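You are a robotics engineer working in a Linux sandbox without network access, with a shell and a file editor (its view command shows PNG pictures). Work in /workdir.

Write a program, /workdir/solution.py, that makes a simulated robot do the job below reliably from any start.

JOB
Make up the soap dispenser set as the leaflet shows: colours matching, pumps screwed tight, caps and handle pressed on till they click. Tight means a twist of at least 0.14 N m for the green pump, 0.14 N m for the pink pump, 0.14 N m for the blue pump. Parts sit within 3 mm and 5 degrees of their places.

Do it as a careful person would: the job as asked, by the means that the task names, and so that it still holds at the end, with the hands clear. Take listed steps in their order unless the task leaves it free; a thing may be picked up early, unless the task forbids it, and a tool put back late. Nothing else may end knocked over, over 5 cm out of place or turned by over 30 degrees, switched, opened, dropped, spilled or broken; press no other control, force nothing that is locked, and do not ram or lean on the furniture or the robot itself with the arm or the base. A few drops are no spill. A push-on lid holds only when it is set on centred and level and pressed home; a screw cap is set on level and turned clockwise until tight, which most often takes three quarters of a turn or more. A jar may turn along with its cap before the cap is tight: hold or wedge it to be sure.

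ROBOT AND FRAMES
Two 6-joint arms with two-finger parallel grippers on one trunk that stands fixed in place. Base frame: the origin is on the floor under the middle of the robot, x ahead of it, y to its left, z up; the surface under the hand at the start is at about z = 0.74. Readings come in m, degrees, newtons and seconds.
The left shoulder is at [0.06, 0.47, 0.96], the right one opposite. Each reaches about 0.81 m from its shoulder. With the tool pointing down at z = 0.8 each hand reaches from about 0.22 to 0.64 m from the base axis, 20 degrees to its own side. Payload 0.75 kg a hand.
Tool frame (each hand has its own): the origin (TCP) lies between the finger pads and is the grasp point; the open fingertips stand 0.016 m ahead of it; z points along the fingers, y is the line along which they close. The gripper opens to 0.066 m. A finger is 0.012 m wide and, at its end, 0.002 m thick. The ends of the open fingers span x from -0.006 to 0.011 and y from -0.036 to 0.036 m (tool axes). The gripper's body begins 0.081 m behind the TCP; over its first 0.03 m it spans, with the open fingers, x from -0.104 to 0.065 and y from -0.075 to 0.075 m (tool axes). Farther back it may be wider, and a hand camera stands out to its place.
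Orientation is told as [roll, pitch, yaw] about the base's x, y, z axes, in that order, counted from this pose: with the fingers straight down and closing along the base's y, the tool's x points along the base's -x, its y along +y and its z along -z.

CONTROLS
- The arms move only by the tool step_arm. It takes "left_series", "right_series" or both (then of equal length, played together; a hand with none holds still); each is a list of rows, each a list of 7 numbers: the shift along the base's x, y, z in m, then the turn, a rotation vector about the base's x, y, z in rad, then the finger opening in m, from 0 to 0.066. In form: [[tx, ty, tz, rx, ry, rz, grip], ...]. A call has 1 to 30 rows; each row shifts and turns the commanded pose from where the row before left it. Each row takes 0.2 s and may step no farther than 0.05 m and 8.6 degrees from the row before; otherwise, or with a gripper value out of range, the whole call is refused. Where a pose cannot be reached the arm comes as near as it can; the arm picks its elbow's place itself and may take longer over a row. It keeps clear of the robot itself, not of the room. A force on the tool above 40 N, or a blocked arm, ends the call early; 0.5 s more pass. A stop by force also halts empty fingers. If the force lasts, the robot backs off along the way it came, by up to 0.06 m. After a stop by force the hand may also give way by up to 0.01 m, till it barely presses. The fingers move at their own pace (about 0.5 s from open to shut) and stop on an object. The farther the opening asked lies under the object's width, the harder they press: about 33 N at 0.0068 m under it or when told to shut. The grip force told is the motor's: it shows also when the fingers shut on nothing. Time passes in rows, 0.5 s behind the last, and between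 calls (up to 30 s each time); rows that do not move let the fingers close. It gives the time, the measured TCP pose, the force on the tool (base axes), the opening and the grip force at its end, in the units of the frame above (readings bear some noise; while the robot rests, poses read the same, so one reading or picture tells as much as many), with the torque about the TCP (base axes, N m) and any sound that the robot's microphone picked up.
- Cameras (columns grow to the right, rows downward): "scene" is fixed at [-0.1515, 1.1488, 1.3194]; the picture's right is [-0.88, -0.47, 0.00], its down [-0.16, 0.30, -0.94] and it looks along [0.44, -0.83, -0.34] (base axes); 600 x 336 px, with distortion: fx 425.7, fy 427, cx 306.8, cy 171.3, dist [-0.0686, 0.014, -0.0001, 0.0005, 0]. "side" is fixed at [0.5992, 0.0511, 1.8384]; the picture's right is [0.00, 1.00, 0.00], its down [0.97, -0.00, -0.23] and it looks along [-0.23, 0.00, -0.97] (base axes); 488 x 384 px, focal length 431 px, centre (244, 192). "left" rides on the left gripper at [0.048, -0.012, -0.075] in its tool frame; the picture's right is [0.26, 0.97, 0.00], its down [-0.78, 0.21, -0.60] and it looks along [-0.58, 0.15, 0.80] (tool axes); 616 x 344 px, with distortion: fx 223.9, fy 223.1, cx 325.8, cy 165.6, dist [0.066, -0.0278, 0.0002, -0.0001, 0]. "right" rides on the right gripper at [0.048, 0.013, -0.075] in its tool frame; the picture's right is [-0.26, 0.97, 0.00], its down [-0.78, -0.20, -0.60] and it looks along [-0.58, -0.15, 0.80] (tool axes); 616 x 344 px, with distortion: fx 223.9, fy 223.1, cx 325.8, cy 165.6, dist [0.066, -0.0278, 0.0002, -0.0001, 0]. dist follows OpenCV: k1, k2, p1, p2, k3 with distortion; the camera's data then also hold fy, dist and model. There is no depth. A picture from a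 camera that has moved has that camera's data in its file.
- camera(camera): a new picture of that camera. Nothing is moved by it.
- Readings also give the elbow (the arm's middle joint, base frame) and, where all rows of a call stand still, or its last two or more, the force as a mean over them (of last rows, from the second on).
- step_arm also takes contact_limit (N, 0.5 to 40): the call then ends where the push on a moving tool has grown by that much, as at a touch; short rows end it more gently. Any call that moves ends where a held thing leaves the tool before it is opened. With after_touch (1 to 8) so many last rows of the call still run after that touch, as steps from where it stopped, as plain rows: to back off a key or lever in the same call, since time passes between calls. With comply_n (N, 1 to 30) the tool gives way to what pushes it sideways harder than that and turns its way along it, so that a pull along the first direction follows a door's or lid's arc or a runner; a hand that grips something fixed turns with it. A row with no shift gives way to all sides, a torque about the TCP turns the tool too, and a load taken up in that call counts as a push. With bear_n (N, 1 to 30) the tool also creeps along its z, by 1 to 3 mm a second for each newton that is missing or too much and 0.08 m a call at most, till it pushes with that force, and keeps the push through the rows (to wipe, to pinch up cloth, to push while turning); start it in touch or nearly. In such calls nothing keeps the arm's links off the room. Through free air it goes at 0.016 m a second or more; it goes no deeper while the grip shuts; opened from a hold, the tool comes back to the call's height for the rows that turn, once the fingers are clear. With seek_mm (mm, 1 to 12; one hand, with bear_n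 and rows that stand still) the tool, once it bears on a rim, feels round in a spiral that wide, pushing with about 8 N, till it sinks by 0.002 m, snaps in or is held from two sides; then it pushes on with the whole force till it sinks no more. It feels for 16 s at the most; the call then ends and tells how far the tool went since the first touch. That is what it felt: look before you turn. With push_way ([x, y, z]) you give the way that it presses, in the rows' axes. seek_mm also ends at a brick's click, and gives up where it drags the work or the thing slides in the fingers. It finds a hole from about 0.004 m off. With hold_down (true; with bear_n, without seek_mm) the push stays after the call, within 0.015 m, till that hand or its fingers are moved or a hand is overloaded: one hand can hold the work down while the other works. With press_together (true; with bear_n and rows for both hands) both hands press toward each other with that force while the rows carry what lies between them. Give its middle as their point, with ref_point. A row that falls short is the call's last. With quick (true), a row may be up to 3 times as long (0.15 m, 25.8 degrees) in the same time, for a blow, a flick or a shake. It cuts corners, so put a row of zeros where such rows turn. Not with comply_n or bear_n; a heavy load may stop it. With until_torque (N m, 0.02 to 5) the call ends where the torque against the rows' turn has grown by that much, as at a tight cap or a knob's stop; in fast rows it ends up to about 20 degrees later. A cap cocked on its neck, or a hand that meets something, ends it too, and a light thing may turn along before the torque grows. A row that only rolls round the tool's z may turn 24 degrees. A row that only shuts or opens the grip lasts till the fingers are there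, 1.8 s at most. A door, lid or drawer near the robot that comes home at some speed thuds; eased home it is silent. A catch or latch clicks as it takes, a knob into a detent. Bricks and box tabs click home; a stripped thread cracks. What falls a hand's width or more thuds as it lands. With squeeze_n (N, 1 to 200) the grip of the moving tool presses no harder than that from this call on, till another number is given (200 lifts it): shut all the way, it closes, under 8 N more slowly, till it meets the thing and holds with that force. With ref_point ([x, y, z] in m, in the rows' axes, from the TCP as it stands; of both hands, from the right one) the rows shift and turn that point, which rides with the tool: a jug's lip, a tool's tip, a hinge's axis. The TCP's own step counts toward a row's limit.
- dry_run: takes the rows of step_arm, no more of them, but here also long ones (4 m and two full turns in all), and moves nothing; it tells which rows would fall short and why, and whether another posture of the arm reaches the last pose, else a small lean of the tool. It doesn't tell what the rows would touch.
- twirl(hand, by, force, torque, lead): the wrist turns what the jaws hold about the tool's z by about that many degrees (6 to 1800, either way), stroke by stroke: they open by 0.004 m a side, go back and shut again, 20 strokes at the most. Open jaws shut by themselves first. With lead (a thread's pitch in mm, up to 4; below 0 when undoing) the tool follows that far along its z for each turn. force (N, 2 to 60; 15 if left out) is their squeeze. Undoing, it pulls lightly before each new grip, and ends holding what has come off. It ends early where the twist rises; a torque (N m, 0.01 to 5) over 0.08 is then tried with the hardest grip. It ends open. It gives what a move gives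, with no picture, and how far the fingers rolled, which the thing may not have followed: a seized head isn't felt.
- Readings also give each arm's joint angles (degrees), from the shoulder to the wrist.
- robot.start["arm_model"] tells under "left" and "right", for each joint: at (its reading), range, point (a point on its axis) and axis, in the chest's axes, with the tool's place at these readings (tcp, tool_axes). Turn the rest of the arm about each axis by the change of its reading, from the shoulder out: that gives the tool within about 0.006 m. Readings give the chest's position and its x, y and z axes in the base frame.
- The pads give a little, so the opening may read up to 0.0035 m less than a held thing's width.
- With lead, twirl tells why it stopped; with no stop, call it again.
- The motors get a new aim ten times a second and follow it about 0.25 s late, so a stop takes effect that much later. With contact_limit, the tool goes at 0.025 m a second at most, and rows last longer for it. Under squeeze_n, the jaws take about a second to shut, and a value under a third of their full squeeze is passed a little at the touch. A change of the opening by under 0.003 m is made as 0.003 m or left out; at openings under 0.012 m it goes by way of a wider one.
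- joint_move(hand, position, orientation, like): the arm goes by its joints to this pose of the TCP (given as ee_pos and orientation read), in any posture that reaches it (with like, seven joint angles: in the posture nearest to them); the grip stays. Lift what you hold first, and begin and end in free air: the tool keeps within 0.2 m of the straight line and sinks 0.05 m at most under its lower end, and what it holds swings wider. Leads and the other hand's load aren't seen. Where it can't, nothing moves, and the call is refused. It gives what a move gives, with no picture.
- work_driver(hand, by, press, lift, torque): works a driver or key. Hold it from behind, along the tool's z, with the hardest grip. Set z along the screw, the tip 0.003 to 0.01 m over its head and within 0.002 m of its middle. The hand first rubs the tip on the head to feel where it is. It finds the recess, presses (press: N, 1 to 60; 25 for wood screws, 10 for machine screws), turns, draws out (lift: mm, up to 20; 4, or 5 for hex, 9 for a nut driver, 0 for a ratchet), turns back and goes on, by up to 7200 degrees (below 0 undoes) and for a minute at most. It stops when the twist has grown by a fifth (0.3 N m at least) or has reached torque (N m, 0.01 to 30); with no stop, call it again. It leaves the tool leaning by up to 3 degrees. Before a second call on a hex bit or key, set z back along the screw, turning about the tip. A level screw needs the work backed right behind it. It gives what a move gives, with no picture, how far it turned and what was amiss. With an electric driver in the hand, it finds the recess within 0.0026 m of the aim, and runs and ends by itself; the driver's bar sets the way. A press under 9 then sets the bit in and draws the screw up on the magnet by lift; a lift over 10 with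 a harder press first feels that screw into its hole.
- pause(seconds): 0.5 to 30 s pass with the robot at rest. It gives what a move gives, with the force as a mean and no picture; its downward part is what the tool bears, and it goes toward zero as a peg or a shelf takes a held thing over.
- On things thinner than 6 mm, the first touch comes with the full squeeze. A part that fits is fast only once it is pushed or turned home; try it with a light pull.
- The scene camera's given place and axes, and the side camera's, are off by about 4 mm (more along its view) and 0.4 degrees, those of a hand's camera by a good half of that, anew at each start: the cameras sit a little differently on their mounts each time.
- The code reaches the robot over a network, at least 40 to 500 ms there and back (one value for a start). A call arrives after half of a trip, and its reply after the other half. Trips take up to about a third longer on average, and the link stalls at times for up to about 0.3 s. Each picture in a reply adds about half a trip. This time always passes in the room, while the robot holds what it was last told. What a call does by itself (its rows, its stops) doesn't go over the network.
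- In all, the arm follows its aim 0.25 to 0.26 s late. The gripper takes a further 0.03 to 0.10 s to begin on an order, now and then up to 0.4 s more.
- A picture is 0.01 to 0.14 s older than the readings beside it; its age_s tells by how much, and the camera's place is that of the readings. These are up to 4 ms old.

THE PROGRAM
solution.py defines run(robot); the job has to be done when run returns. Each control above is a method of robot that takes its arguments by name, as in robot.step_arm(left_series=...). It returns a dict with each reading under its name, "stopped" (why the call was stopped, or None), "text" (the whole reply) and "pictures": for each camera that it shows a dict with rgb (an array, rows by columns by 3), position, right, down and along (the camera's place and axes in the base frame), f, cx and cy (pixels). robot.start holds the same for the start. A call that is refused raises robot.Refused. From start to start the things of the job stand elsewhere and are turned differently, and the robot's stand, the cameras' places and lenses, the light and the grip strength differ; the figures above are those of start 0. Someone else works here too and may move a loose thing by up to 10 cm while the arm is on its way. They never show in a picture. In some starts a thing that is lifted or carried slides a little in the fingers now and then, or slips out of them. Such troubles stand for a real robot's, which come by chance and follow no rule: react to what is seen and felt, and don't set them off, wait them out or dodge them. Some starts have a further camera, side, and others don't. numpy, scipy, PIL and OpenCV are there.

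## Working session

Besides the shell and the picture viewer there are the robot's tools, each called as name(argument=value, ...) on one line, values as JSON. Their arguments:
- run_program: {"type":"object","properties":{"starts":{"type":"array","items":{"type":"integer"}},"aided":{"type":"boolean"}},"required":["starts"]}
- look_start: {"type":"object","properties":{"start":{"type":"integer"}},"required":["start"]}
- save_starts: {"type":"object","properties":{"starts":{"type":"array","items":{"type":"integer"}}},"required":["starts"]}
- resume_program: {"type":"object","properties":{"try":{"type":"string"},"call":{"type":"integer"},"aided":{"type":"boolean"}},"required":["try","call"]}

Start 0 reads:
time: 0.0
left_ee_pos: [0.3521, 0.2258, 1.0378]
left_orientation: [0.9, 1.0, -0.1]
left_wrist_force: [-0.6, 0.4, -0.3]
left_wrist_torque: [-0.02, 0.0, 0.03]
left_width: 0.066
left_gripper_force: 0.0
left_joint angles: [39.9, 5.0, 0.0, 88.1, 0.0, 88.2, 39.7]
left_elbow: [0.126, 0.4149, 1.2539]
right_ee_pos: [0.3416, -0.0854, 1.0364]
right_orientation: [-1.0, 0.8, 0.3]
right_wrist_force: [0.6, 0.4, 1.0]
right_wrist_torque: [0.0, 0.01, -0.04]
right_width: 0.066
right_gripper_force: 0.1
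right_joint angles: [53.8, 25.5, 0.0, 58.6, 0.1, 97.2, 53.4]
right_elbow: [0.1678, -0.3231, 1.2049]
chest position: [-0.0001, 0.0001, 0.9601]
chest axes: [[1.0, 0.0, 0.0], [0.0, 1.0, 0.0], [0.0, 0.0, 1.0]]
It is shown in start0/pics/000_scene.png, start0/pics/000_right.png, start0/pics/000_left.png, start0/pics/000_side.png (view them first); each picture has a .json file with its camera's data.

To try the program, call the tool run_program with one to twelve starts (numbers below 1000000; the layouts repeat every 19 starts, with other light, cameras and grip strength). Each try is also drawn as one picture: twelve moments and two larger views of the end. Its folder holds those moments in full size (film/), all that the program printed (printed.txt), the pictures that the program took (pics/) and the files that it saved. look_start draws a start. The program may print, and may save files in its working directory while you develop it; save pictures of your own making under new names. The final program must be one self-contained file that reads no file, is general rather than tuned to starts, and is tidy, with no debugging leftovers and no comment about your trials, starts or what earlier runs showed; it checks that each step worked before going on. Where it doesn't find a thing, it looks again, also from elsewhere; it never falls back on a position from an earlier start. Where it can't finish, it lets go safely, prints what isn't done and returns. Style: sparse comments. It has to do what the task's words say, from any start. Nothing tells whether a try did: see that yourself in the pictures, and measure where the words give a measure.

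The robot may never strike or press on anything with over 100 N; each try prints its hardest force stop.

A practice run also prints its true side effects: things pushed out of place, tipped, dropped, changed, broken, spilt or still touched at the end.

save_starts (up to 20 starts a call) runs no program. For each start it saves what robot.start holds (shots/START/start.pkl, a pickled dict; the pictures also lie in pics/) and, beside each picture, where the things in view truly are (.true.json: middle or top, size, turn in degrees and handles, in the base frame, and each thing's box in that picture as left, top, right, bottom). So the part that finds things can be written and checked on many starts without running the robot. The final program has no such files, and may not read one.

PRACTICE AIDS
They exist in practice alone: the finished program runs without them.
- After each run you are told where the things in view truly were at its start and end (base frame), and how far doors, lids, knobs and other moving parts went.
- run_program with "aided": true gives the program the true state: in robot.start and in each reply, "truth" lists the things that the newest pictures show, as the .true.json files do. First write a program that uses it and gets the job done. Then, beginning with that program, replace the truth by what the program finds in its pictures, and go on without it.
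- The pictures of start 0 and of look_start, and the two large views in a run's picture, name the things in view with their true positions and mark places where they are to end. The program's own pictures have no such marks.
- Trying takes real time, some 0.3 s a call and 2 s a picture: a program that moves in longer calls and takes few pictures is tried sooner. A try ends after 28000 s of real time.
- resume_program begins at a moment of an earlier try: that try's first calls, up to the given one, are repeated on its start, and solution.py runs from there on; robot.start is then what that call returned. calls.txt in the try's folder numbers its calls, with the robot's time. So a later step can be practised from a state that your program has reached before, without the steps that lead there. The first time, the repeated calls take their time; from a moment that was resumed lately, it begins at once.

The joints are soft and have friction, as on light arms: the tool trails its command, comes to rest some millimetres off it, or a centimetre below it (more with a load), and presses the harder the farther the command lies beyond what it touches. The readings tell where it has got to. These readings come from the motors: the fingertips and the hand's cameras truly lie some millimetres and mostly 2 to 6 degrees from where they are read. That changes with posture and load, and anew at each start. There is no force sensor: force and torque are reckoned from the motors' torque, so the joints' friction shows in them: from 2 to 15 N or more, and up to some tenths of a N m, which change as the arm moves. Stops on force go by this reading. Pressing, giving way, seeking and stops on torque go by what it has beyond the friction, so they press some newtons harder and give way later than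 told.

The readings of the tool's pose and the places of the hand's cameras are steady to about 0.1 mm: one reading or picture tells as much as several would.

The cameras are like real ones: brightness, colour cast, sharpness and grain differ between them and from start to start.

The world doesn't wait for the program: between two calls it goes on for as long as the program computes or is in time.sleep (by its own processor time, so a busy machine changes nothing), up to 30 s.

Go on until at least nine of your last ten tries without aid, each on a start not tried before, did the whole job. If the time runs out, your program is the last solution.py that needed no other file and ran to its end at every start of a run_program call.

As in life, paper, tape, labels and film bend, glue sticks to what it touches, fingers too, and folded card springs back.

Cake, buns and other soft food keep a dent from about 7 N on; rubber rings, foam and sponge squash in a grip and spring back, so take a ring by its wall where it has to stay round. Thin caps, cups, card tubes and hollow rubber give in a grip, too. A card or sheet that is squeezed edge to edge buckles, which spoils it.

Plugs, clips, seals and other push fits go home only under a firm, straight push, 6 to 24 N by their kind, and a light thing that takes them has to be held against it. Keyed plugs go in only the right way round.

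```bash
cd /workdir; ls -laR . | head -50; cat start0/pics/*.json; nproc; free -g; python3 -c "import cv2, numpy, scipy; print(cv2.__version__, numpy.__version__, scipy.__version__)"
```

```text
.:
total 16
drwxr-xr-x  4 agent agent 4096 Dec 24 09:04 .
drwxr-xr-x 22 root  root  4096 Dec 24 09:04 ..
drwxr-xr-x  2 agent agent 4096 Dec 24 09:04 pics
drwxr-xr-x  3 agent agent 4096 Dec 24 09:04 start0

./pics:
total 8
drwxr-xr-x 2 agent agent 4096 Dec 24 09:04 .
drwxr-xr-x 4 agent agent 4096 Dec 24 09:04 ..

./start0:
total 12
drwxr-xr-x 3 agent agent 4096 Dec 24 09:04 .
drwxr-xr-x 4 agent agent 4096 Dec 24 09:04 ..
drwxr-xr-x 2 agent agent 4096 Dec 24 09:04 pics

./start0/pics:
total 1164
drwxr-xr-x 2 agent agent   4096 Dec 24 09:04 .
drwxr-xr-x 3 agent agent   4096 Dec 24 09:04 ..
-rw-r--r-- 1 agent agent    276 Jan  1  1970 000_left.json
-rw-r--r-- 1 agent agent 310408 Jan  1  1970 000_left.png
-rw-r--r-- 1 agent agent    277 Jan  1  1970 000_right.json
-rw-r--r-- 1 agent agent 321388 Jan  1  1970 000_right.png
-rw-r--r-- 1 agent agent    277 Jan  1  1970 000_scene.json
-rw-r--r-- 1 agent agent 258483 Jan  1  1970 000_scene.png
-rw-r--r-- 1 agent agent    194 Jan  1  1970 000_side.json
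-rw-r--r-- 1 agent agent 270138 Jan  1  1970 000_side.png
{"position": [0.3061, 0.2128, 1.1139], "right": [-0.2533, 0.9672, 0.0191], "down": [0.7871, 0.1946, 0.5853], "along": [0.5625, 0.1632, -0.8106], "f": 223.9, "cx": 325.8, "cy": 165.6, "fy": 223.1, "dist": [0.066, -0.0278, 0.0002, -0.0001, 0], "model": "radial", "age_s": 0.023}{"position": [0.2943, -0.072, 1.1119], "right": [0.2513, 0.9677, -0.0218], "down": [0.7858, -0.1908, 0.5883], "along": [0.5651, -0.165, -0.8083], "f": 223.9, "cx": 325.8, "cy": 165.6, "fy": 223.1, "dist": [0.066, -0.0278, 0.0002, -0.0001, 0], "model": "radial", "age_s": 0.029}{"position": [-0.1515, 1.1488, 1.3194], "right": [-0.883, -0.4693, 0.0], "down": [-0.1599, 0.3008, -0.9402], "along": [0.4413, -0.8302, -0.3406], "f": 425.7, "cx": 306.8, "cy": 171.3, "fy": 427.0, "dist": [-0.0686, 0.014, -0.0001, 0.0005, 0], "model": "radial", "age_s": 0.111}{"position": [0.5992, 0.0511, 1.8384], "right": [0.0026, 1.0, 0.0], "down": [0.9724, -0.0025, -0.2334], "along": [-0.2334, 0.0006, -0.9724], "f": 431.0, "cx": 244.0, "cy": 192.0, "age_s": 0.106}2
               total        used        free      shared  buff/cache   available
Mem:               3           0           3           0           0           3
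Swap:              0           0           0
4.12.0 2.3.5 1.16.1
```

View /workdir/start0/pics/000_scene.png

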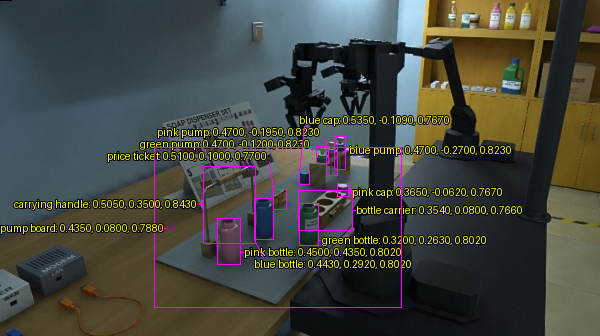

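View /workdir/start0/pics/000_side.png

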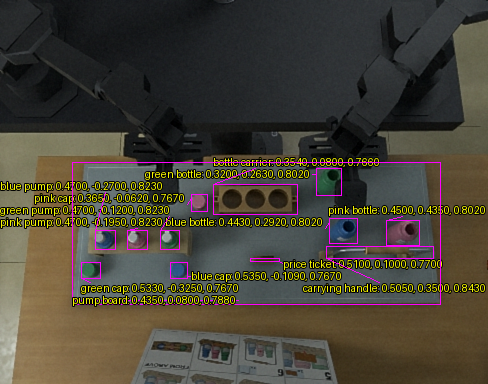

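View /workdir/start0/pics/000_left.png

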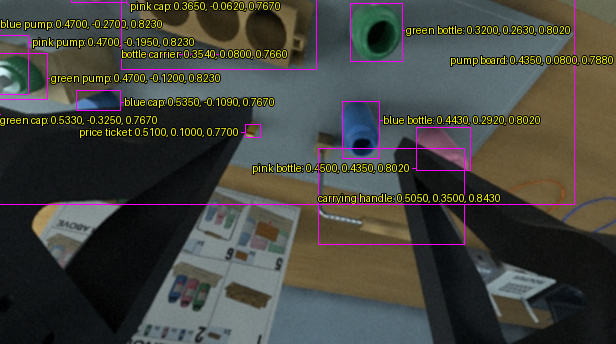

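View /workdir/start0/pics/000_right.png

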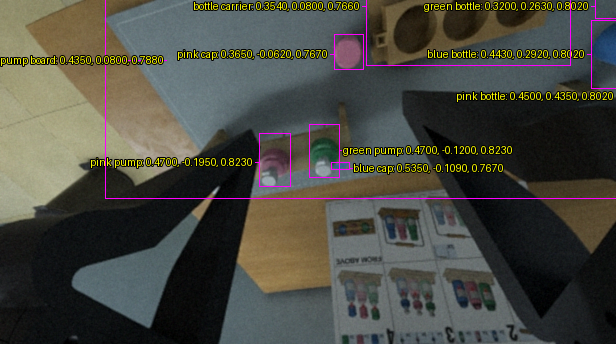

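save_starts(starts=[0,1,2,3,4,5,6,7,8,9,10,11,12,13,14,15,16,17,18,19])

```text
shots/0: start.pkl, pics/000_scene.true.json, pics/000_right.true.json, pics/000_left.true.json, pics/000_side.true.json
shots/1: start.pkl, pics/000_scene.true.json, pics/000_right.true.json, pics/000_left.true.json, pics/000_side.true.json
shots/2: start.pkl, pics/000_scene.true.json, pics/000_right.true.json, pics/000_left.true.json, pics/000_side.true.json
shots/3: start.pkl, pics/000_scene.true.json, pics/000_right.true.json, pics/000_left.true.json, pics/000_side.true.json
shots/4: start.pkl, pics/000_scene.true.json, pics/000_right.true.json, pics/000_left.true.json, pics/000_side.true.json
shots/5: start.pkl, pics/000_scene.true.json, pics/000_right.true.json, pics/000_left.true.json, pics/000_side.true.json
shots/6: start.pkl, pics/000_scene.true.json, pics/000_right.true.json, pics/000_left.true.json, pics/000_side.true.json
shots/7: start.pkl, pics/000_scene.true.json, pics/000_right.true.json, pics/000_left.true.json, pics/000_side.true.json
shots/8: start.pkl, pics/000_scene.true.json, pics/000_right.true.json, pics/000_left.true.json, pics/000_side.true.json
shots/9: start.pkl, pics/000_scene.true.json, pics/000_right.true.json, pics/000_left.true.json, pics/000_side.true.json
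shots/10: start.pkl, pics/000_scene.true.json, pics/000_right.true.json, pics/000_left.true.json, pics/000_side.true.json
shots/11: start.pkl, pics/000_scene.true.json, pics/000_right.true.json, pics/000_left.true.json, pics/000_side.true.json
shots/12: start.pkl, pics/000_scene.true.json, pics/000_right.true.json, pics/000_left.true.json, pics/000_side.true.json
shots/13: start.pkl, pics/000_scene.true.json, pics/000_right.true.json, pics/000_left.true.json, pics/000_side.true.json
shots/14: start.pkl, pics/000_scene.true.json, pics/000_right.true.json, pics/000_left.true.json, pics/000_side.true.json
shots/15: start.pkl, pics/000_scene.true.json, pics/000_right.true.json, pics/000_left.true.json, pics/000_side.true.json
shots/16: start.pkl, pics/000_scene.true.json, pics/000_right.true.json, pics/000_left.true.json, pics/000_side.true.json
shots/17: start.pkl, pics/000_scene.true.json, pics/000_right.true.json, pics/000_left.true.json, pics/000_side.true.json
shots/18: start.pkl, pics/000_scene.true.json, pics/000_right.true.json, pics/000_left.true.json, pics/000_side.true.json
shots/19: start.pkl, pics/000_scene.true.json, pics/000_right.true.json, pics/000_left.true.json, pics/000_side.true.json
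```

```bash
cd /workdir; ls -R shots/0 shots/1; cat shots/0/pics/000_side.true.json; echo; python3 -c "
import pickle
d=pickle.load(open('shots/0/start.pkl','rb'))
for k,v in d.items():
    if k=='pictures':
        for c,p in v.items(): print(c,{a:(b.shape if a=='rgb' else b) for a,b in p.items()})
    else: print(k,':',v)
"
```

```text
shots/0:
pics
start.pkl

shots/0/pics:
000_left.json
000_left.png
000_left.true.json
000_right.json
000_right.png
000_right.true.json
000_scene.json
000_scene.png
000_scene.true.json
000_side.json
000_side.png
000_side.true.json

shots/1:
pics
start.pkl

shots/1/pics:
000_left.json
000_left.png
000_left.true.json
000_right.json
000_right.png
000_right.true.json
000_scene.json
000_scene.png
000_scene.true.json
000_side.json
000_side.png
000_side.true.json
{"time_s": 0.0, "things": [{"name": "green bottle", "centre": [0.32, 0.263, 0.802], "size": [0.05, 0.05, 0.106], "yaw": -115.0, "tilt": 0, "foot_top_z": [0.749, 0.855], "box": [316, 168, 341, 195]}, {"name": "pink bottle", "centre": [0.45, 0.435, 0.802], "size": [0.05, 0.05, 0.106], "yaw": 109.0, "tilt": 0, "foot_top_z": [0.749, 0.855], "box": [386, 220, 419, 245]}, {"name": "blue bottle", "centre": [0.443, 0.292, 0.802], "size": [0.05, 0.05, 0.106], "yaw": 110.0, "tilt": 0, "foot_top_z": [0.749, 0.855], "box": [329, 218, 357, 243]}, {"name": "price ticket", "centre": [0.51, 0.1, 0.77], "size": [0.07, 0.003, 0.042], "yaw": -90.0, "tilt": 0, "foot_top_z": [0.749, 0.791], "box": [250, 258, 279, 261]}, {"name": "green pump", "centre": [0.47, -0.12, 0.823], "size": [0.041, 0.041, 0.127], "yaw": -90.0, "tilt": 0, "foot_top_z": [0.76, 0.887], "box": [160, 230, 179, 249]}, {"name": "green cap", "centre": [0.533, -0.325, 0.767], "size": [0.036, 0.036, 0.037], "yaw": -88.0, "tilt": 0, "foot_top_z":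 [0.749, 0.786], "box": [81, 262, 100, 278]}, {"name": "pink pump", "centre": [0.47, -0.195, 0.823], "size": [0.041, 0.041, 0.127], "yaw": -90.0, "tilt": 0, "foot_top_z": [0.76, 0.887], "box": [127, 230, 147, 249]}, {"name": "pink cap", "centre": [0.365, -0.062, 0.767], "size": [0.036, 0.036, 0.037], "yaw": 178.0, "tilt": 0, "foot_top_z": [0.749, 0.786], "box": [191, 194, 207, 211]}, {"name": "blue pump", "centre": [0.47, -0.27, 0.823], "size": [0.041, 0.041, 0.127], "yaw": -90.0, "tilt": 0, "foot_top_z": [0.76, 0.887], "box": [95, 230, 115, 249]}, {"name": "blue cap", "centre": [0.535, -0.109, 0.767], "size": [0.036, 0.036, 0.037], "yaw": 144.0, "tilt": 0, "foot_top_z": [0.749, 0.786], "box": [170, 262, 187, 278]}, {"name": "carrying handle", "centre": [0.505, 0.35, 0.843], "size": [0.204, 0.018, 0.189], "yaw": -90.0, "tilt": 0, "foot_top_z": [0.749, 0.938], "box": [326, 246, 433, 258]}, {"name": "bottle carrier", "centre": [0.354, 0.08, 0.766], "size": [0.216, 0.078, 0.034], "yaw": -90.0, "tilt": 0, "foot_top_z": [0.749, 0.783], "box": [213, 184, 297, 214]}, {"name": "pump board", "centre": [0.435, 0.08, 0.788], "size": [0.9, 0.36, 0.097], "yaw": -90.0, "tilt": 0, "foot_top_z": [0.74, 0.837], "box": [72, 162, 440, 304]}]}
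stopped : None
text : time: 0.0
left_ee_pos: [0.3521, 0.2258, 1.0378]
left_orientation: [0.9, 1.0, -0.1]
left_wrist_force: [-0.6, 0.4, -0.3]
left_wrist_torque: [-0.02, 0.0, 0.03]
left_width: 0.066
left_gripper_force: 0.0
left_joint angles: [39.9, 5.0, 0.0, 88.1, 0.0, 88.2, 39.7]
left_elbow: [0.126, 0.4149, 1.2539]
right_ee_pos: [0.3416, -0.0854, 1.0364]
right_orientation: [-1.0, 0.8, 0.3]
right_wrist_force: [0.6, 0.4, 1.0]
right_wrist_torque: [0.0, 0.01, -0.04]
right_width: 0.066
right_gripper_force: 0.1
right_joint angles: [53.8, 25.5, 0.0, 58.6, 0.1, 97.2, 53.4]
right_elbow: [0.1678, -0.3231, 1.2049]
chest position: [-0.0001, 0.0001, 0.9601]
chest axes: [[1.0, 0.0, 0.0], [0.0, 1.0, 0.0], [0.0, 0.0, 1.0]]
time : 0.0
left_ee_pos : [0.3521, 0.2258, 1.0378]
left_orientation : [0.9, 1.0, -0.1]
left_wrist_force : [-0.6, 0.4, -0.3]
left_wrist_torque : [-0.02, 0.0, 0.03]
left_width : 0.066
left_gripper_force : 0.0
left_joint angles : [39.9, 5.0, 0.0, 88.1, 0.0, 88.2, 39.7]
left_elbow : [0.126, 0.4149, 1.2539]
right_ee_pos : [0.3416, -0.0854, 1.0364]
right_orientation : [-1.0, 0.8, 0.3]
right_wrist_force : [0.6, 0.4, 1.0]
right_wrist_torque : [0.0, 0.01, -0.04]
right_width : 0.066
right_gripper_force : 0.1
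right_joint angles : [53.8, 25.5, 0.0, 58.6, 0.1, 97.2, 53.4]
right_elbow : [0.1678, -0.3231, 1.2049]
chest position : [-0.0001, 0.0001, 0.9601]
chest axes : [[1.0, 0.0, 0.0], [0.0, 1.0, 0.0], [0.0, 0.0, 1.0]]
scene {'position': array([-0.1515,  1.1488,  1.3194]), 'right': array([-0.883 , -0.4693,  0.    ]), 'down': array([-0.1599,  0.3008, -0.9402]), 'along': array([ 0.4413, -0.8302, -0.3406]), 'f': 425.7, 'cx': 306.8, 'cy': 171.3, 'fy': 427.0, 'dist': array([-0.0686,  0.014 , -0.0001,  0.0005,  0.    ]), 'model': 'radial', 'age_s': 0.111, 'rgb': (336, 600, 3)}
right {'position': array([ 0.2943, -0.072 ,  1.1119]), 'right': array([ 0.2513,  0.9677, -0.0218]), 'down': array([ 0.7858, -0.1908,  0.5883]), 'along': array([ 0.5651, -0.165 , -0.8083]), 'f': 223.9, 'cx': 325.8, 'cy': 165.6, 'fy': 223.1, 'dist': array([ 0.066 , -0.0278,  0.0002, -0.0001,  0.    ]), 'model': 'radial', 'age_s': 0.029, 'rgb': (344, 616, 3)}
left {'position': array([0.3061, 0.2128, 1.1139]), 'right': array([-0.2533,  0.9672,  0.0191]), 'down': array([0.7871, 0.1946, 0.5853]), 'along': array([ 0.5625,  0.1632, -0.8106]), 'f': 223.9, 'cx': 325.8, 'cy': 165.6, 'fy': 223.1, 'dist': array([ 0.066 , -0.0278,  0.0002, -0.0001,  0.    ]), 'model': 'radial', 'age_s': 0.023, 'rgb': (344, 616, 3)}
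side {'position': array([0.5992, 0.0511, 1.8384]), 'right': array([0.0026, 1.    , 0.    ]), 'down': array([ 0.9724, -0.0025, -0.2334]), 'along': array([-2.334e-01,  6.000e-04, -9.724e-01]), 'f': 431.0, 'cx': 244.0, 'cy': 192.0, 'age_s': 0.106, 'rgb': (384, 488, 3)}
arm_model : {'left': {'at': [39.87, 5.02, 0.0, 88.07, -0.01, 88.23, 39.73], 'range': [[-175.0, 175.0], [-104.0, 70.0], [0.0, 0.0], [2.0, 178.0], [-175.0, 175.0], [-105.0, 126.0], [-175.0, 175.0]], 'point': [[0.06, 0.47, -0.048], [0.06, 0.47, 0.0], [0.06, 0.47, 0.0], [0.1257, 0.4151, 0.2936], [0.279, 0.2871, 0.2828], [0.3556, 0.2231, 0.2775], [0.3538, 0.2246, 0.1727]], 'axis': [[0.0, 0.0, -1.0], [0.6411, 0.7674, 0.0], [0.0, 0.0, 0.0], [0.6411, 0.7674, 0.0], [-0.7663, 0.6402, 0.0539], [0.6411, 0.7674, 0.0002], [0.0175, -0.0149, 0.9997]], 'slides': [False, False, False, False, False, False, False], 'tcp': [0.3522, 0.226, 0.0778], 'tool_axes': [[-0.9999, 0.0016, 0.0168], [0.0018, 0.9999, 0.0149], [-0.0167, 0.0149, -0.9997]]}, 'right': {'at': [53.76, 25.46, 0.0, 58.64, 0.06, 97.25, 53.41], 'range': [[-175.0, 175.0], [-104.0, 70.0], [0.0, 0.0], [2.0, 178.0], [-175.0, 175.0], [-105.0, 126.0], [-175.0, 175.0]], 'point': [[0.06, -0.47, -0.0481], [0.06, -0.47, 0.0], [0.06, -0.47, 0.0], [0.168, -0.3226, 0.2453], [0.2856, -0.1621, 0.2658], [0.3444, -0.0819, 0.2761], [0.3429, -0.0838, 0.1713]], 'axis': [[0.0, 0.0, 1.0], [-0.8066, 0.5911, 0.0], [0.0, 0.0, 0.0], [-0.8066, 0.5911, 0.0], [0.588, 0.8023, 0.1027], [-0.8066, 0.591, 0.0011], [-0.0149, -0.0184, -0.9997]], 'slides': [False, False, False, False, False, False, False], 'tcp': [0.3415, -0.0856, 0.0764], 'tool_axes': [[-0.9999, -0.0053, 0.0142], [-0.0056, 0.9998, -0.0183], [-0.0141, -0.0184, -0.9997]]}}
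```

```bash
cd /workdir; cat > t1.py <<'E'
import json,pickle,glob,os
for s in range(20):
    T={}
    for f in glob.glob(f'shots/{s}/pics/*.true.json'):
        for t in json.load(open(f))['things']: T[t['name']]=t
    d=pickle.load(open(f'shots/{s}/start.pkl','rb'))
    print('==',s,list(d['pictures']),d['left_ee_pos'],d['right_ee_pos'],d['chest position'], d['pictures']['scene']['position'], d['pictures'].get('side',{}).get('position'), d['pictures']['left']['f'],d['pictures']['left']['rgb'].shape,d['pictures']['side']['rgb'].shape,d['pictures']['side']['f'])
    for n in sorted(T): 
        t=T[n];print('   ',n,t['centre'],t['size'],t['yaw'],t['foot_top_z'], {k:v for k,v in t.items() if k not in('name','centre','size','yaw','foot_top_z','box','tilt')})
E
python3 t1.py | head -120;  python3 t1.py | grep ==
```

```text
== 0 ['scene', 'right', 'left', 'side'] [0.3521, 0.2258, 1.0378] [0.3416, -0.0854, 1.0364] [-0.0001, 0.0001, 0.9601] [-0.1515  1.1488  1.3194] [0.5992 0.0511 1.8384] 223.9 (344, 616, 3) (384, 488, 3) 431.0
    blue bottle [0.443, 0.292, 0.802] [0.05, 0.05, 0.106] 110.0 [0.749, 0.855] {}
    blue cap [0.535, -0.109, 0.767] [0.036, 0.036, 0.037] 144.0 [0.749, 0.786] {}
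    blue pump [0.47, -0.27, 0.823] [0.041, 0.041, 0.127] -90.0 [0.76, 0.887] {}
    bottle carrier [0.354, 0.08, 0.766] [0.216, 0.078, 0.034] -90.0 [0.749, 0.783] {}
    carrying handle [0.505, 0.35, 0.843] [0.204, 0.018, 0.189] -90.0 [0.749, 0.938] {}
    green bottle [0.32, 0.263, 0.802] [0.05, 0.05, 0.106] -115.0 [0.749, 0.855] {}
    green cap [0.533, -0.325, 0.767] [0.036, 0.036, 0.037] -88.0 [0.749, 0.786] {}
    green pump [0.47, -0.12, 0.823] [0.041, 0.041, 0.127] -90.0 [0.76, 0.887] {}
    pink bottle [0.45, 0.435, 0.802] [0.05, 0.05, 0.106] 109.0 [0.749, 0.855] {}
    pink cap [0.365, -0.062, 0.767] [0.036, 0.036, 0.037] 178.0 [0.749, 0.786] {}
    pink pump [0.47, -0.195, 0.823] [0.041, 0.041, 0.127] -90.0 [0.76, 0.887] {}
    price ticket [0.51, 0.1, 0.77] [0.07, 0.003, 0.042] -90.0 [0.749, 0.791] {}
    pump board [0.435, 0.08, 0.788] [0.9, 0.36, 0.097] -90.0 [0.74, 0.837] {}
== 1 ['scene', 'right', 'left', 'side'] [0.2735, 0.0949, 1.079] [0.2866, -0.2091, 1.1443] [0.0001, -0.0001, 0.9599] [ 0.0908 -1.2429  1.205 ] [ 0.0191 -0.2152  2.136 ] 223.9 (344, 616, 3) (384, 488, 3) 527.5
    blue bottle [0.435, 0.323, 0.802] [0.05, 0.05, 0.106] 153.0 [0.749, 0.855] {}
    blue cap [0.572, -0.27, 0.767] [0.036, 0.036, 0.037] -100.0 [0.749, 0.786] {}
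    blue pump [0.47, -0.42, 0.823] [0.041, 0.041, 0.127] -90.0 [0.76, 0.887] {}
    bottle carrier [0.354, -0.07, 0.766] [0.216, 0.078, 0.034] -90.0 [0.749, 0.783] {}
    carrying handle [0.505, 0.2, 0.843] [0.204, 0.018, 0.189] -90.0 [0.749, 0.938] {}
    green bottle [0.492, 0.031, 0.802] [0.05, 0.05, 0.106] 68.0 [0.749, 0.855] {}
    green cap [0.301, -0.262, 0.767] [0.036, 0.036, 0.037] 100.0 [0.749, 0.786] {}
    green pump [0.47, -0.27, 0.823] [0.041, 0.041, 0.127] -90.0 [0.76, 0.887] {}
    pink bottle [0.32, 0.145, 0.802] [0.05, 0.05, 0.106] 23.0 [0.749, 0.855] {}
    pink cap [0.378, -0.448, 0.767] [0.036, 0.036, 0.037] 143.0 [0.749, 0.786] {}
    pink pump [0.47, -0.345, 0.823] [0.041, 0.041, 0.127] -90.0 [0.76, 0.887] {}
    price ticket [0.51, -0.05, 0.77] [0.07, 0.003, 0.042] -90.0 [0.749, 0.791] {}
    pump board [0.435, -0.07, 0.788] [0.9, 0.36, 0.097] -90.0 [0.74, 0.837] {}
== 2 ['scene', 'right', 'left', 'side'] [0.3309, 0.1244, 1.0374] [0.2921, -0.2004, 1.0998] [-0.0001, 0.0003, 0.96] [ 0.1989 -0.8376  1.1651] [ 0.4597 -0.1634  2.139 ] 223.9 (344, 616, 3) (384, 488, 3) 527.5
    blue bottle [0.439, 0.083, 0.802] [0.05, 0.05, 0.106] -61.0 [0.749, 0.855] {}
    blue cap [0.499, -0.252, 0.767] [0.036, 0.036, 0.037] -84.0 [0.749, 0.786] {}
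    blue pump [0.42, -0.37, 0.823] [0.041, 0.041, 0.127] -90.0 [0.76, 0.887] {}
    bottle carrier [0.304, -0.02, 0.766] [0.216, 0.078, 0.034] -90.0 [0.749, 0.783] {}
    carrying handle [0.455, 0.25, 0.843] [0.204, 0.018, 0.189] -90.0 [0.749, 0.938] {}
    green bottle [0.346, 0.172, 0.802] [0.05, 0.05, 0.106] 30.0 [0.749, 0.855] {}
    green cap [0.31, -0.363, 0.767] [0.036, 0.036, 0.037] 85.0 [0.749, 0.786] {}
    green pump [0.42, -0.22, 0.823] [0.041, 0.041, 0.127] -90.0 [0.76, 0.887] {}
    leaflet [0.704, -0.007, 0.873] [0.42, 0.193, 0.265] -90.0 [0.74, 1.005] {}
    pink bottle [0.539, 0.214, 0.802] [0.05, 0.05, 0.106] -51.0 [0.749, 0.855] {}
    pink cap [0.513, -0.121, 0.767] [0.036, 0.036, 0.037] -81.0 [0.749, 0.786] {}
    pink pump [0.42, -0.295, 0.823] [0.041, 0.041, 0.127] -90.0 [0.76, 0.887] {}
    price ticket [0.46, 0.0, 0.77] [0.07, 0.003, 0.042] -90.0 [0.749, 0.791] {}
    pump board [0.385, -0.02, 0.788] [0.9, 0.36, 0.097] -90.0 [0.74, 0.837] {}
== 3 ['scene', 'right', 'left', 'side'] [0.2856, 0.0441, 1.036] [0.3479, -0.2317, 1.038] [0.0001, -0.0001, 0.9602] [-0.0388 -0.8808  1.2233] [ 0.605  -0.2747  1.8111] 223.9 (344, 616, 3) (384, 488, 3) 425.4
    blue bottle [0.389, 0.137, 0.802] [0.05, 0.05, 0.106] 116.0 [0.749, 0.855] {}
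    blue cap [0.387, -0.494, 0.767] [0.036, 0.036, 0.037] 10.0 [0.749, 0.786] {}
    blue pump [0.42, -0.42, 0.823] [0.041, 0.041, 0.127] -90.0 [0.76, 0.887] {}
    bottle carrier [0.304, -0.07, 0.766] [0.216, 0.078, 0.034] -90.0 [0.749, 0.783] {}
    carrying handle [0.455, 0.2, 0.843] [0.204, 0.018, 0.189] -90.0 [0.749, 0.938] {}
    green bottle [0.483, 0.055, 0.802] [0.05, 0.05, 0.106] -175.0 [0.749, 0.855] {}
    green cap [0.463, -0.49, 0.767] [0.036, 0.036, 0.037] 163.0 [0.749, 0.786] {}
    green pump [0.42, -0.27, 0.823] [0.041, 0.041, 0.127] -90.0 [0.76, 0.887] {}
    pink bottle [0.398, 0.294, 0.802] [0.05, 0.05, 0.106] -130.0 [0.749, 0.855] {}
    pink cap [0.438, -0.155, 0.767] [0.036, 0.036, 0.037] 74.0 [0.749, 0.786] {}
    pink pump [0.42, -0.345, 0.823] [0.041, 0.041, 0.127] -90.0 [0.76, 0.887] {}
    price ticket [0.46, -0.05, 0.77] [0.07, 0.003, 0.042] -90.0 [0.749, 0.791] {}
    pump board [0.385, -0.07, 0.788] [0.9, 0.36, 0.097] -90.0 [0.74, 0.837] {}
== 4 ['scene', 'right', 'left', 'side'] [0.3093, 0.1734, 1.1186] [0.3389, -0.0978, 1.0368] [-0.0002, -0.0, 0.9599] [-0.0341  1.1751  1.2837] [ 0.484  -0.2071  2.1517] 223.9 (344, 616, 3) (384, 488, 3) 527.5
    blue bottle [0.311, 0.254, 0.802] [0.05, 0.05, 0.106] -118.0 [0.749, 0.855] {}
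    blue cap [0.317, -0.34, 0.767] [0.036, 0.036, 0.037] -146.0 [0.749, 0.786] {}
    blue pump [0.42, -0.27, 0.823] [0.041, 0.041, 0.127] -90.0 [0.76, 0.887] {}
    bottle carrier [0.304, 0.08, 0.766] [0.216, 0.078, 0.034] -90.0 [0.749, 0.783] {}
    carrying handle [0.455, 0.35, 0.843] [0.204, 0.018, 0.189] -90.0 [0.749, 0.938] {}
    green bottle [0.543, 0.056, 0.802] [0.05, 0.05, 0.106] -46.0 [0.749, 0.855] {}
    green cap [0.486, -0.086, 0.767] [0.036, 0.036, 0.037] 30.0 [0.749, 0.786] {}
    green pump [0.42, -0.12, 0.823] [0.041, 0.041, 0.127] -90.0 [0.76, 0.887] {}
    pink bottle [0.487, 0.184, 0.802] [0.05, 0.05, 0.106] 79.0 [0.749, 0.855] {}
    pink cap [0.34, -0.196, 0.767] [0.036, 0.036, 0.037] -12.0 [0.749, 0.786] {}
    pink pump [0.42, -0.195, 0.823] [0.041, 0.041, 0.127] -90.0 [0.76, 0.887] {}
    price ticket [0.46, 0.1, 0.77] [0.07, 0.003, 0.042] -90.0 [0.749, 0.791] {}
    pump board [0.385, 0.08, 0.788] [0.9, 0.36, 0.097] -90.0 [0.74, 0.837] {}
== 5 ['scene', 'right', 'left', 'side'] [0.3995, 0.5979, 1.0235] [0.3926, -0.35, 1.1] [-0.0, -0.0001, 0.96] [-0.1663 -1.2432  1.2462] [0.0476 0.1758 1.9435] 223.9 (344, 616, 3) (384, 488, 3) 527.5
    blue bottle [0.404, 0.185, 0.802] [0.05, 0.05, 0.106] -7.0 [0.749, 0.855] {}
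    blue cap [0.274, -0.529, 0.767] [0.036, 0.036, 0.037] -166.0 [0.749, 0.786] {}
== 0 ['scene', 'right', 'left', 'side'] [0.3521, 0.2258, 1.0378] [0.3416, -0.0854, 1.0364] [-0.0001, 0.0001, 0.9601] [-0.1515  1.1488  1.3194] [0.5992 0.0511 1.8384] 223.9 (344, 616, 3) (384, 488, 3) 431.0
== 1 ['scene', 'right', 'left', 'side'] [0.2735, 0.0949, 1.079] [0.2866, -0.2091, 1.1443] [0.0001, -0.0001, 0.9599] [ 0.0908 -1.2429  1.205 ] [ 0.0191 -0.2152  2.136 ] 223.9 (344, 616, 3) (384, 488, 3) 527.5
== 2 ['scene', 'right', 'left', 'side'] [0.3309, 0.1244, 1.0374] [0.2921, -0.2004, 1.0998] [-0.0001, 0.0003, 0.96] [ 0.1989 -0.8376  1.1651] [ 0.4597 -0.1634  2.139 ] 223.9 (344, 616, 3) (384, 488, 3) 527.5
== 3 ['scene', 'right', 'left', 'side'] [0.2856, 0.0441, 1.036] [0.3479, -0.2317, 1.038] [0.0001, -0.0001, 0.9602] [-0.0388 -0.8808  1.2233] [ 0.605  -0.2747  1.8111] 223.9 (344, 616, 3) (384, 488, 3) 425.4
== 4 ['scene', 'right', 'left', 'side'] [0.3093, 0.1734, 1.1186] [0.3389, -0.0978, 1.0368] [-0.0002, -0.0, 0.9599] [-0.0341  1.1751  1.2837] [ 0.484  -0.2071  2.1517] 223.9 (344, 616, 3) (384, 488, 3) 527.5
== 5 ['scene', 'right', 'left', 'side'] [0.3995, 0.5979, 1.0235] [0.3926, -0.35, 1.1] [-0.0, -0.0001, 0.96] [-0.1663 -1.2432  1.2462] [0.0476 0.1758 1.9435] 223.9 (344, 616, 3) (384, 488, 3) 527.5Traceback (most recent call last):
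  File "/workdir/t1.py", line 9, in <module>
    t=T[n];print('   ',n,t['centre'],t['size'],t['yaw'],t['foot_top_z'], {k:v for k,v in t.items() if k not in('name','centre','size','yaw','foot_top_z','box','tilt')})
                                     ~^^^^^^^^
KeyError: 'size'
Traceback (most recent call last):
  File "/workdir/t1.py", line 9, in <module>
    t=T[n];print('   ',n,t['centre'],t['size'],t['yaw'],t['foot_top_z'], {k:v for k,v in t.items() if k not in('name','centre','size','yaw','foot_top_z','box','tilt')})
                                     ~^^^^^^^^
KeyError: 'size'
```

```bash
cd /workdir; python3 -c "
import cv2,numpy as np
ims=[cv2.resize(cv2.imread(f'shots/{s}/pics/000_side.png'),(488,384)) for s in range(20)]
cv2.imwrite('m1.png',np.vstack([np.hstack(ims[i*4:i*4+4]) for i in range(3)]))
cv2.imwrite('m2.png',np.vstack([np.hstack(ims[i*4:i*4+4]) for i in range(3,5)]))
"
```

```text
(no output)
```

View /workdir/m1.png

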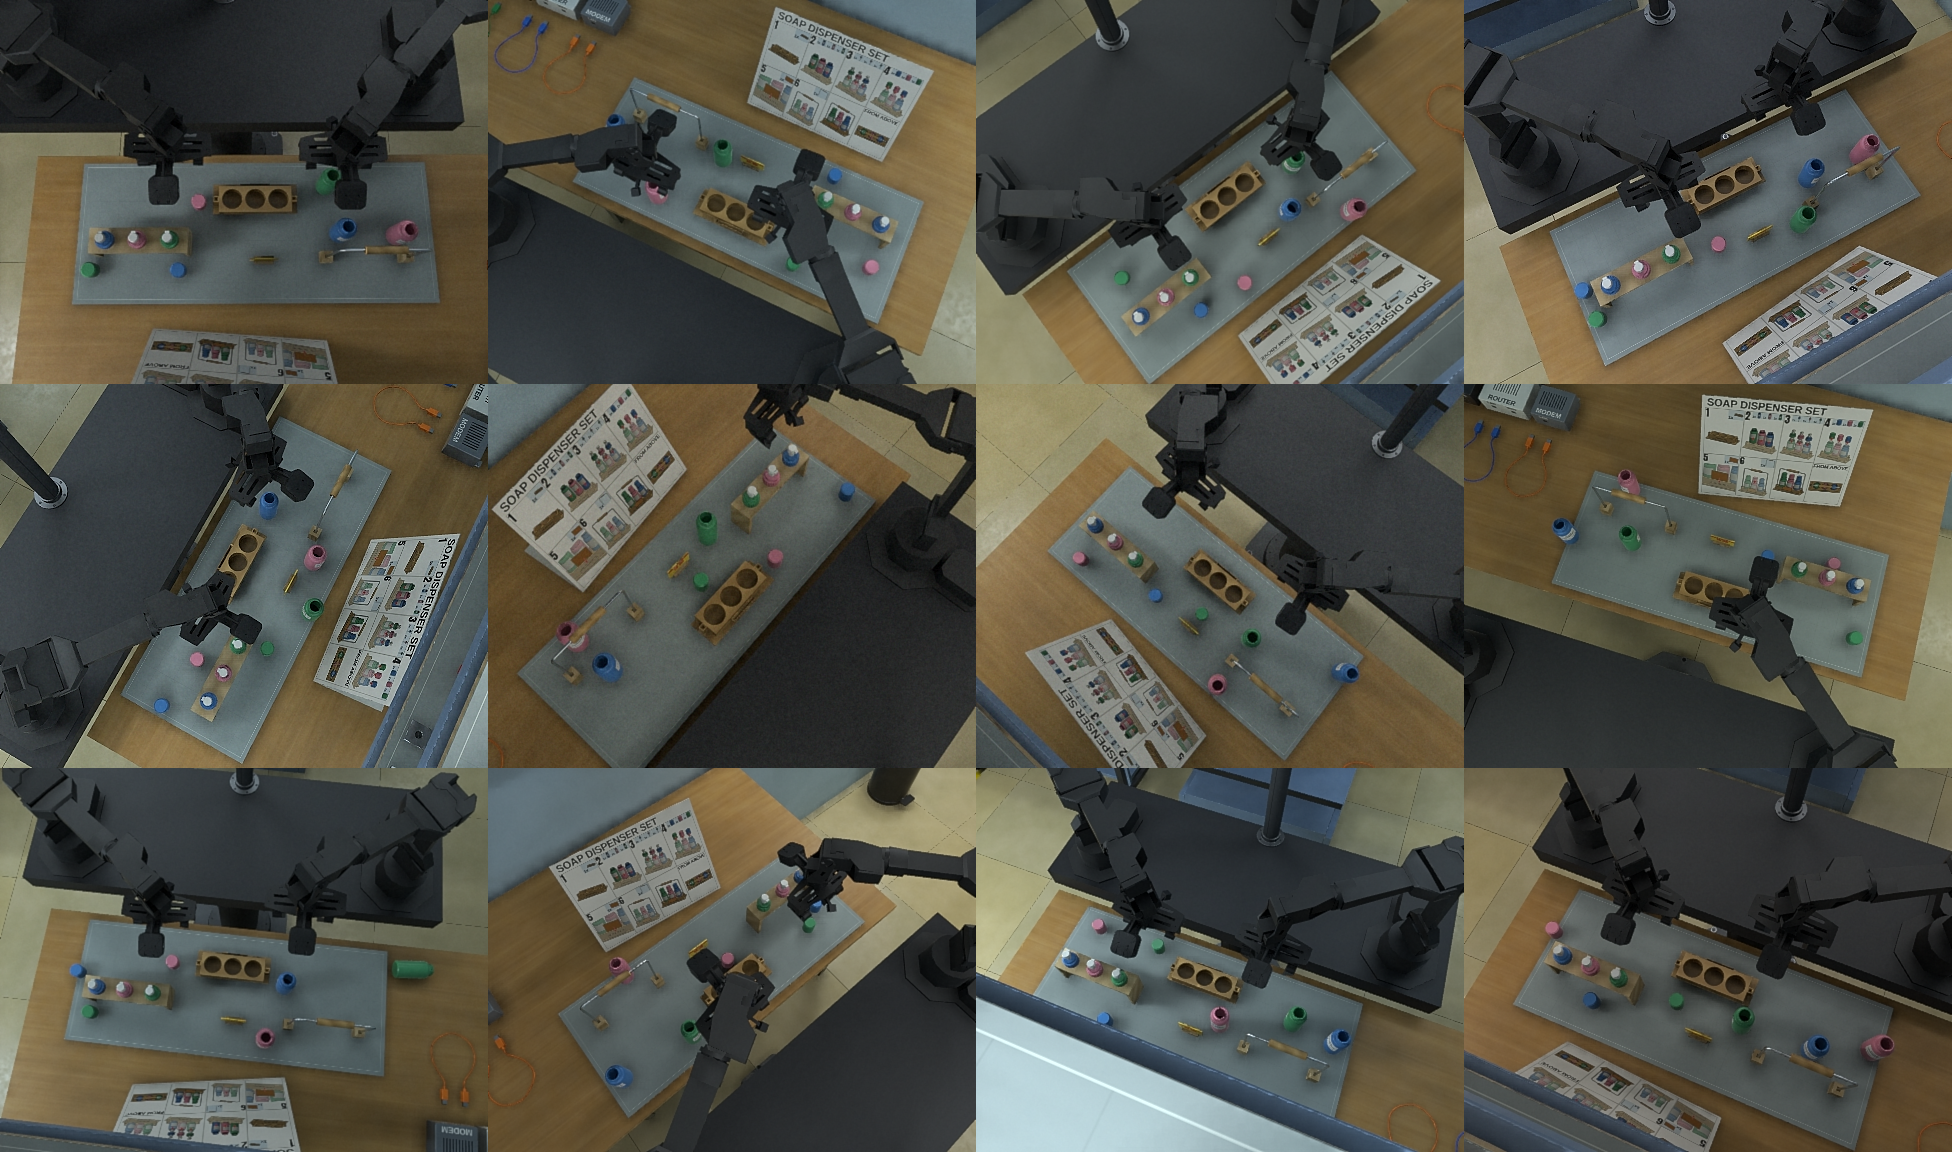

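View /workdir/m2.png

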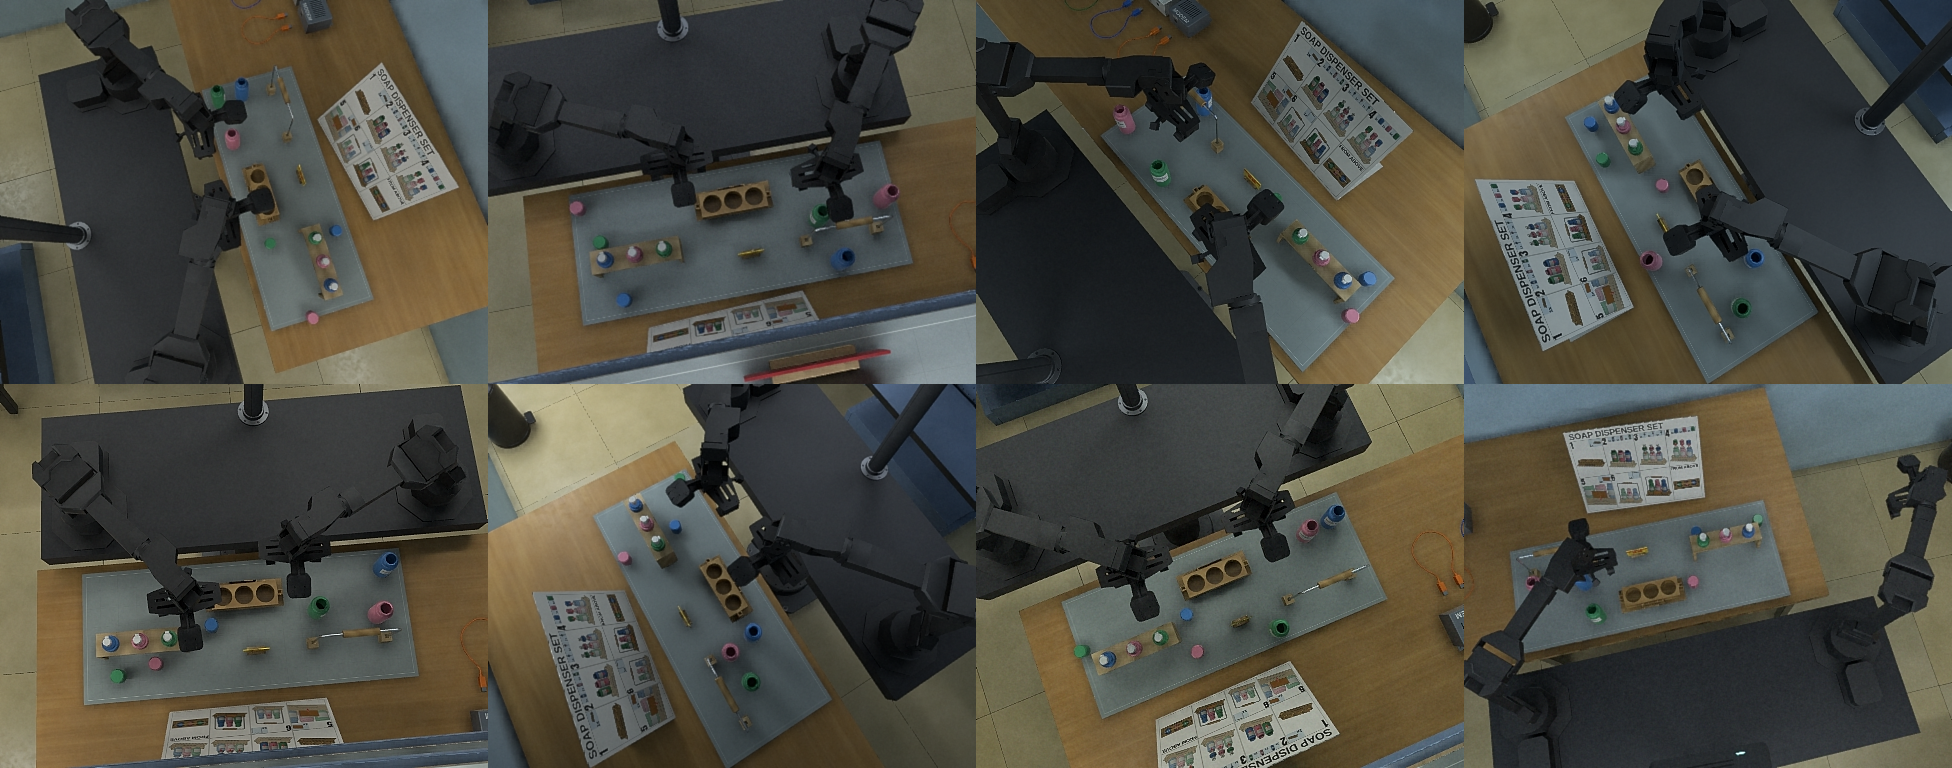

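```bash
cd /workdir; cat > t1.py <<'E'
import json,pickle,glob,os,sys
import numpy as np
for s in sorted(int(x) for x in os.listdir('shots')):
    if len(sys.argv)>1 and s<int(sys.argv[1]): continue
    T={}
    for f in glob.glob(f'shots/{s}/pics/*.true.json'):
        for t in json.load(open(f))['things']:
            if 'size' in t: T[t['name']]=t
            else: print('??',t)
    d=pickle.load(open(f'shots/{s}/start.pkl','rb'))
    print('==',s,'side' in d['pictures'],d['left_ee_pos'],d['left_orientation'],d['right_ee_pos'],d['right_orientation'], d['pictures']['scene']['position'].round(2), d['pictures']['left']['f'],d['pictures']['left']['cx'])
    c=np.array(T['bottle carrier']['centre'])
    print('   carrier',c,T['bottle carrier']['yaw'],end=' ')
    for n in ['price ticket','carrying handle','green pump','pink pump','blue pump','pump board','leaflet']:
        if n in T: print(n.split()[0][:3],(np.array(T[n]['centre'])-c).round(3)[:2],end=' ')
    print()
    print('   ',' '.join(f"{n[0]}{n.split()[1][0]}{T[n]['centre'][:2]}{'' if T[n]['tilt']==0 else 'TILT%s'%T[n]}" for n in sorted(T) if n.endswith(('bottle','cap'))))
E
python3 t1.py
```

```text
== 0 True [0.3521, 0.2258, 1.0378] [0.9, 1.0, -0.1] [0.3416, -0.0854, 1.0364] [-1.0, 0.8, 0.3] [-0.15  1.15  1.32] 223.9 325.8
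   carrier [0.354 0.08  0.766] -90.0 pri [0.156 0.02 ] car [0.151 0.27 ] gre [ 0.116 -0.2  ] pin [ 0.116 -0.275] blu [ 0.116 -0.35 ] pum [0.081 0.   ] 
    bb[0.443, 0.292] bc[0.535, -0.109] gb[0.32, 0.263] gc[0.533, -0.325] pb[0.45, 0.435] pc[0.365, -0.062]
== 1 True [0.2735, 0.0949, 1.079] [1.1, 0.7, -0.2] [0.2866, -0.2091, 1.1443] [-0.8, 0.7, 0.0] [ 0.09 -1.24  1.2 ] 223.9 325.8
   carrier [ 0.354 -0.07   0.766] -90.0 pri [0.156 0.02 ] car [0.151 0.27 ] gre [ 0.116 -0.2  ] pin [ 0.116 -0.275] blu [ 0.116 -0.35 ] pum [0.081 0.   ] 
    bb[0.435, 0.323] bc[0.572, -0.27] gb[0.492, 0.031] gc[0.301, -0.262] pb[0.32, 0.145] pc[0.378, -0.448]
== 2 True [0.3309, 0.1244, 1.0374] [1.0, 0.7, -0.2] [0.2921, -0.2004, 1.0998] [-0.8, 0.7, 0.2] [ 0.2  -0.84  1.17] 223.9 325.8
   carrier [ 0.304 -0.02   0.766] -90.0 pri [0.156 0.02 ] car [0.151 0.27 ] gre [ 0.116 -0.2  ] pin [ 0.116 -0.275] blu [ 0.116 -0.35 ] pum [0.081 0.   ] lea [0.4   0.013] 
    bb[0.439, 0.083] bc[0.499, -0.252] gb[0.346, 0.172] gc[0.31, -0.363] pb[0.539, 0.214] pc[0.513, -0.121]
== 3 True [0.2856, 0.0441, 1.036] [1.2, 0.6, -0.3] [0.3479, -0.2317, 1.038] [-0.8, 0.9, 0.2] [-0.04 -0.88  1.22] 223.9 325.8
   carrier [ 0.304 -0.07   0.766] -90.0 pri [0.156 0.02 ] car [0.151 0.27 ] gre [ 0.116 -0.2  ] pin [ 0.116 -0.275] blu [ 0.116 -0.35 ] pum [0.081 0.   ] 
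    bb[0.389, 0.137] bc[0.387, -0.494] gb[0.483, 0.055] gc[0.463, -0.49] pb[0.398, 0.294] pc[0.438, -0.155]
== 4 True [0.3093, 0.1734, 1.1186] [1.0, 0.8, -0.2] [0.3389, -0.0978, 1.0368] [-1.1, 0.7, 0.3] [-0.03  1.18  1.28] 223.9 325.8
   carrier [0.304 0.08  0.766] -90.0 pri [0.156 0.02 ] car [0.151 0.27 ] gre [ 0.116 -0.2  ] pin [ 0.116 -0.275] blu [ 0.116 -0.35 ] pum [0.081 0.   ] 
    bb[0.311, 0.254] bc[0.317, -0.34] gb[0.543, 0.056] gc[0.486, -0.086] pb[0.487, 0.184] pc[0.34, -0.196]
?? {'name': 'orange lead', 'centre': [0.49, 0.524, 0.743], 'corners': [[0.445, 0.569, 0.742], [0.445, 0.479, 0.742], [0.574, 0.496, 0.747], [0.574, 0.552, 0.747]], 'top_z': 0.747, 'box': [0, 354, 15, 384]}
?? {'name': 'blue lead', 'centre': [0.49, 0.692, 0.743], 'corners': [[0.447, 0.741, 0.742], [0.441, 0.649, 0.742], [0.574, 0.664, 0.747], [0.574, 0.72, 0.747]], 'top_z': 0.747}
?? {'name': 'orange lead', 'centre': [0.49, 0.524, 0.743], 'corners': [[0.445, 0.569, 0.742], [0.445, 0.479, 0.742], [0.574, 0.496, 0.747], [0.574, 0.552, 0.747]], 'top_z': 0.747, 'box': [258, 140, 291, 148]}
?? {'name': 'blue lead', 'centre': [0.49, 0.692, 0.743], 'corners': [[0.447, 0.741, 0.742], [0.441, 0.649, 0.742], [0.574, 0.664, 0.747], [0.574, 0.72, 0.747]], 'top_z': 0.747, 'box': [253, 132, 279, 140]}
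?? {'name': 'orange lead', 'centre': [0.49, 0.524, 0.743], 'corners': [[0.445, 0.569, 0.742], [0.445, 0.479, 0.742], [0.574, 0.496, 0.747], [0.574, 0.552, 0.747]], 'top_z': 0.747}
?? {'name': 'blue lead', 'centre': [0.49, 0.692, 0.743], 'corners': [[0.447, 0.741, 0.742], [0.441, 0.649, 0.742], [0.574, 0.664, 0.747], [0.574, 0.72, 0.747]], 'top_z': 0.747}
?? {'name': 'orange lead', 'centre': [0.49, 0.524, 0.743], 'corners': [[0.445, 0.569, 0.742], [0.445, 0.479, 0.742], [0.574, 0.496, 0.747], [0.574, 0.552, 0.747]], 'top_z': 0.747, 'box': [197, 45, 286, 145]}
?? {'name': 'blue lead', 'centre': [0.49, 0.692, 0.743], 'corners': [[0.447, 0.741, 0.742], [0.441, 0.649, 0.742], [0.574, 0.664, 0.747], [0.574, 0.72, 0.747]], 'top_z': 0.747, 'box': [312, 75, 385, 158]}
== 5 True [0.3995, 0.5979, 1.0235] [-0.5, 1.4, 0.2] [0.3926, -0.35, 1.1] [-0.3, 1.0, 0.2] [-0.17 -1.24  1.25] 223.9 325.8Traceback (most recent call last):
  File "/workdir/t1.py", line 12, in <module>
    c=np.array(T['bottle carrier']['centre'])
               ~^^^^^^^^^^^^^^^^^^
KeyError: 'bottle carrier'
```

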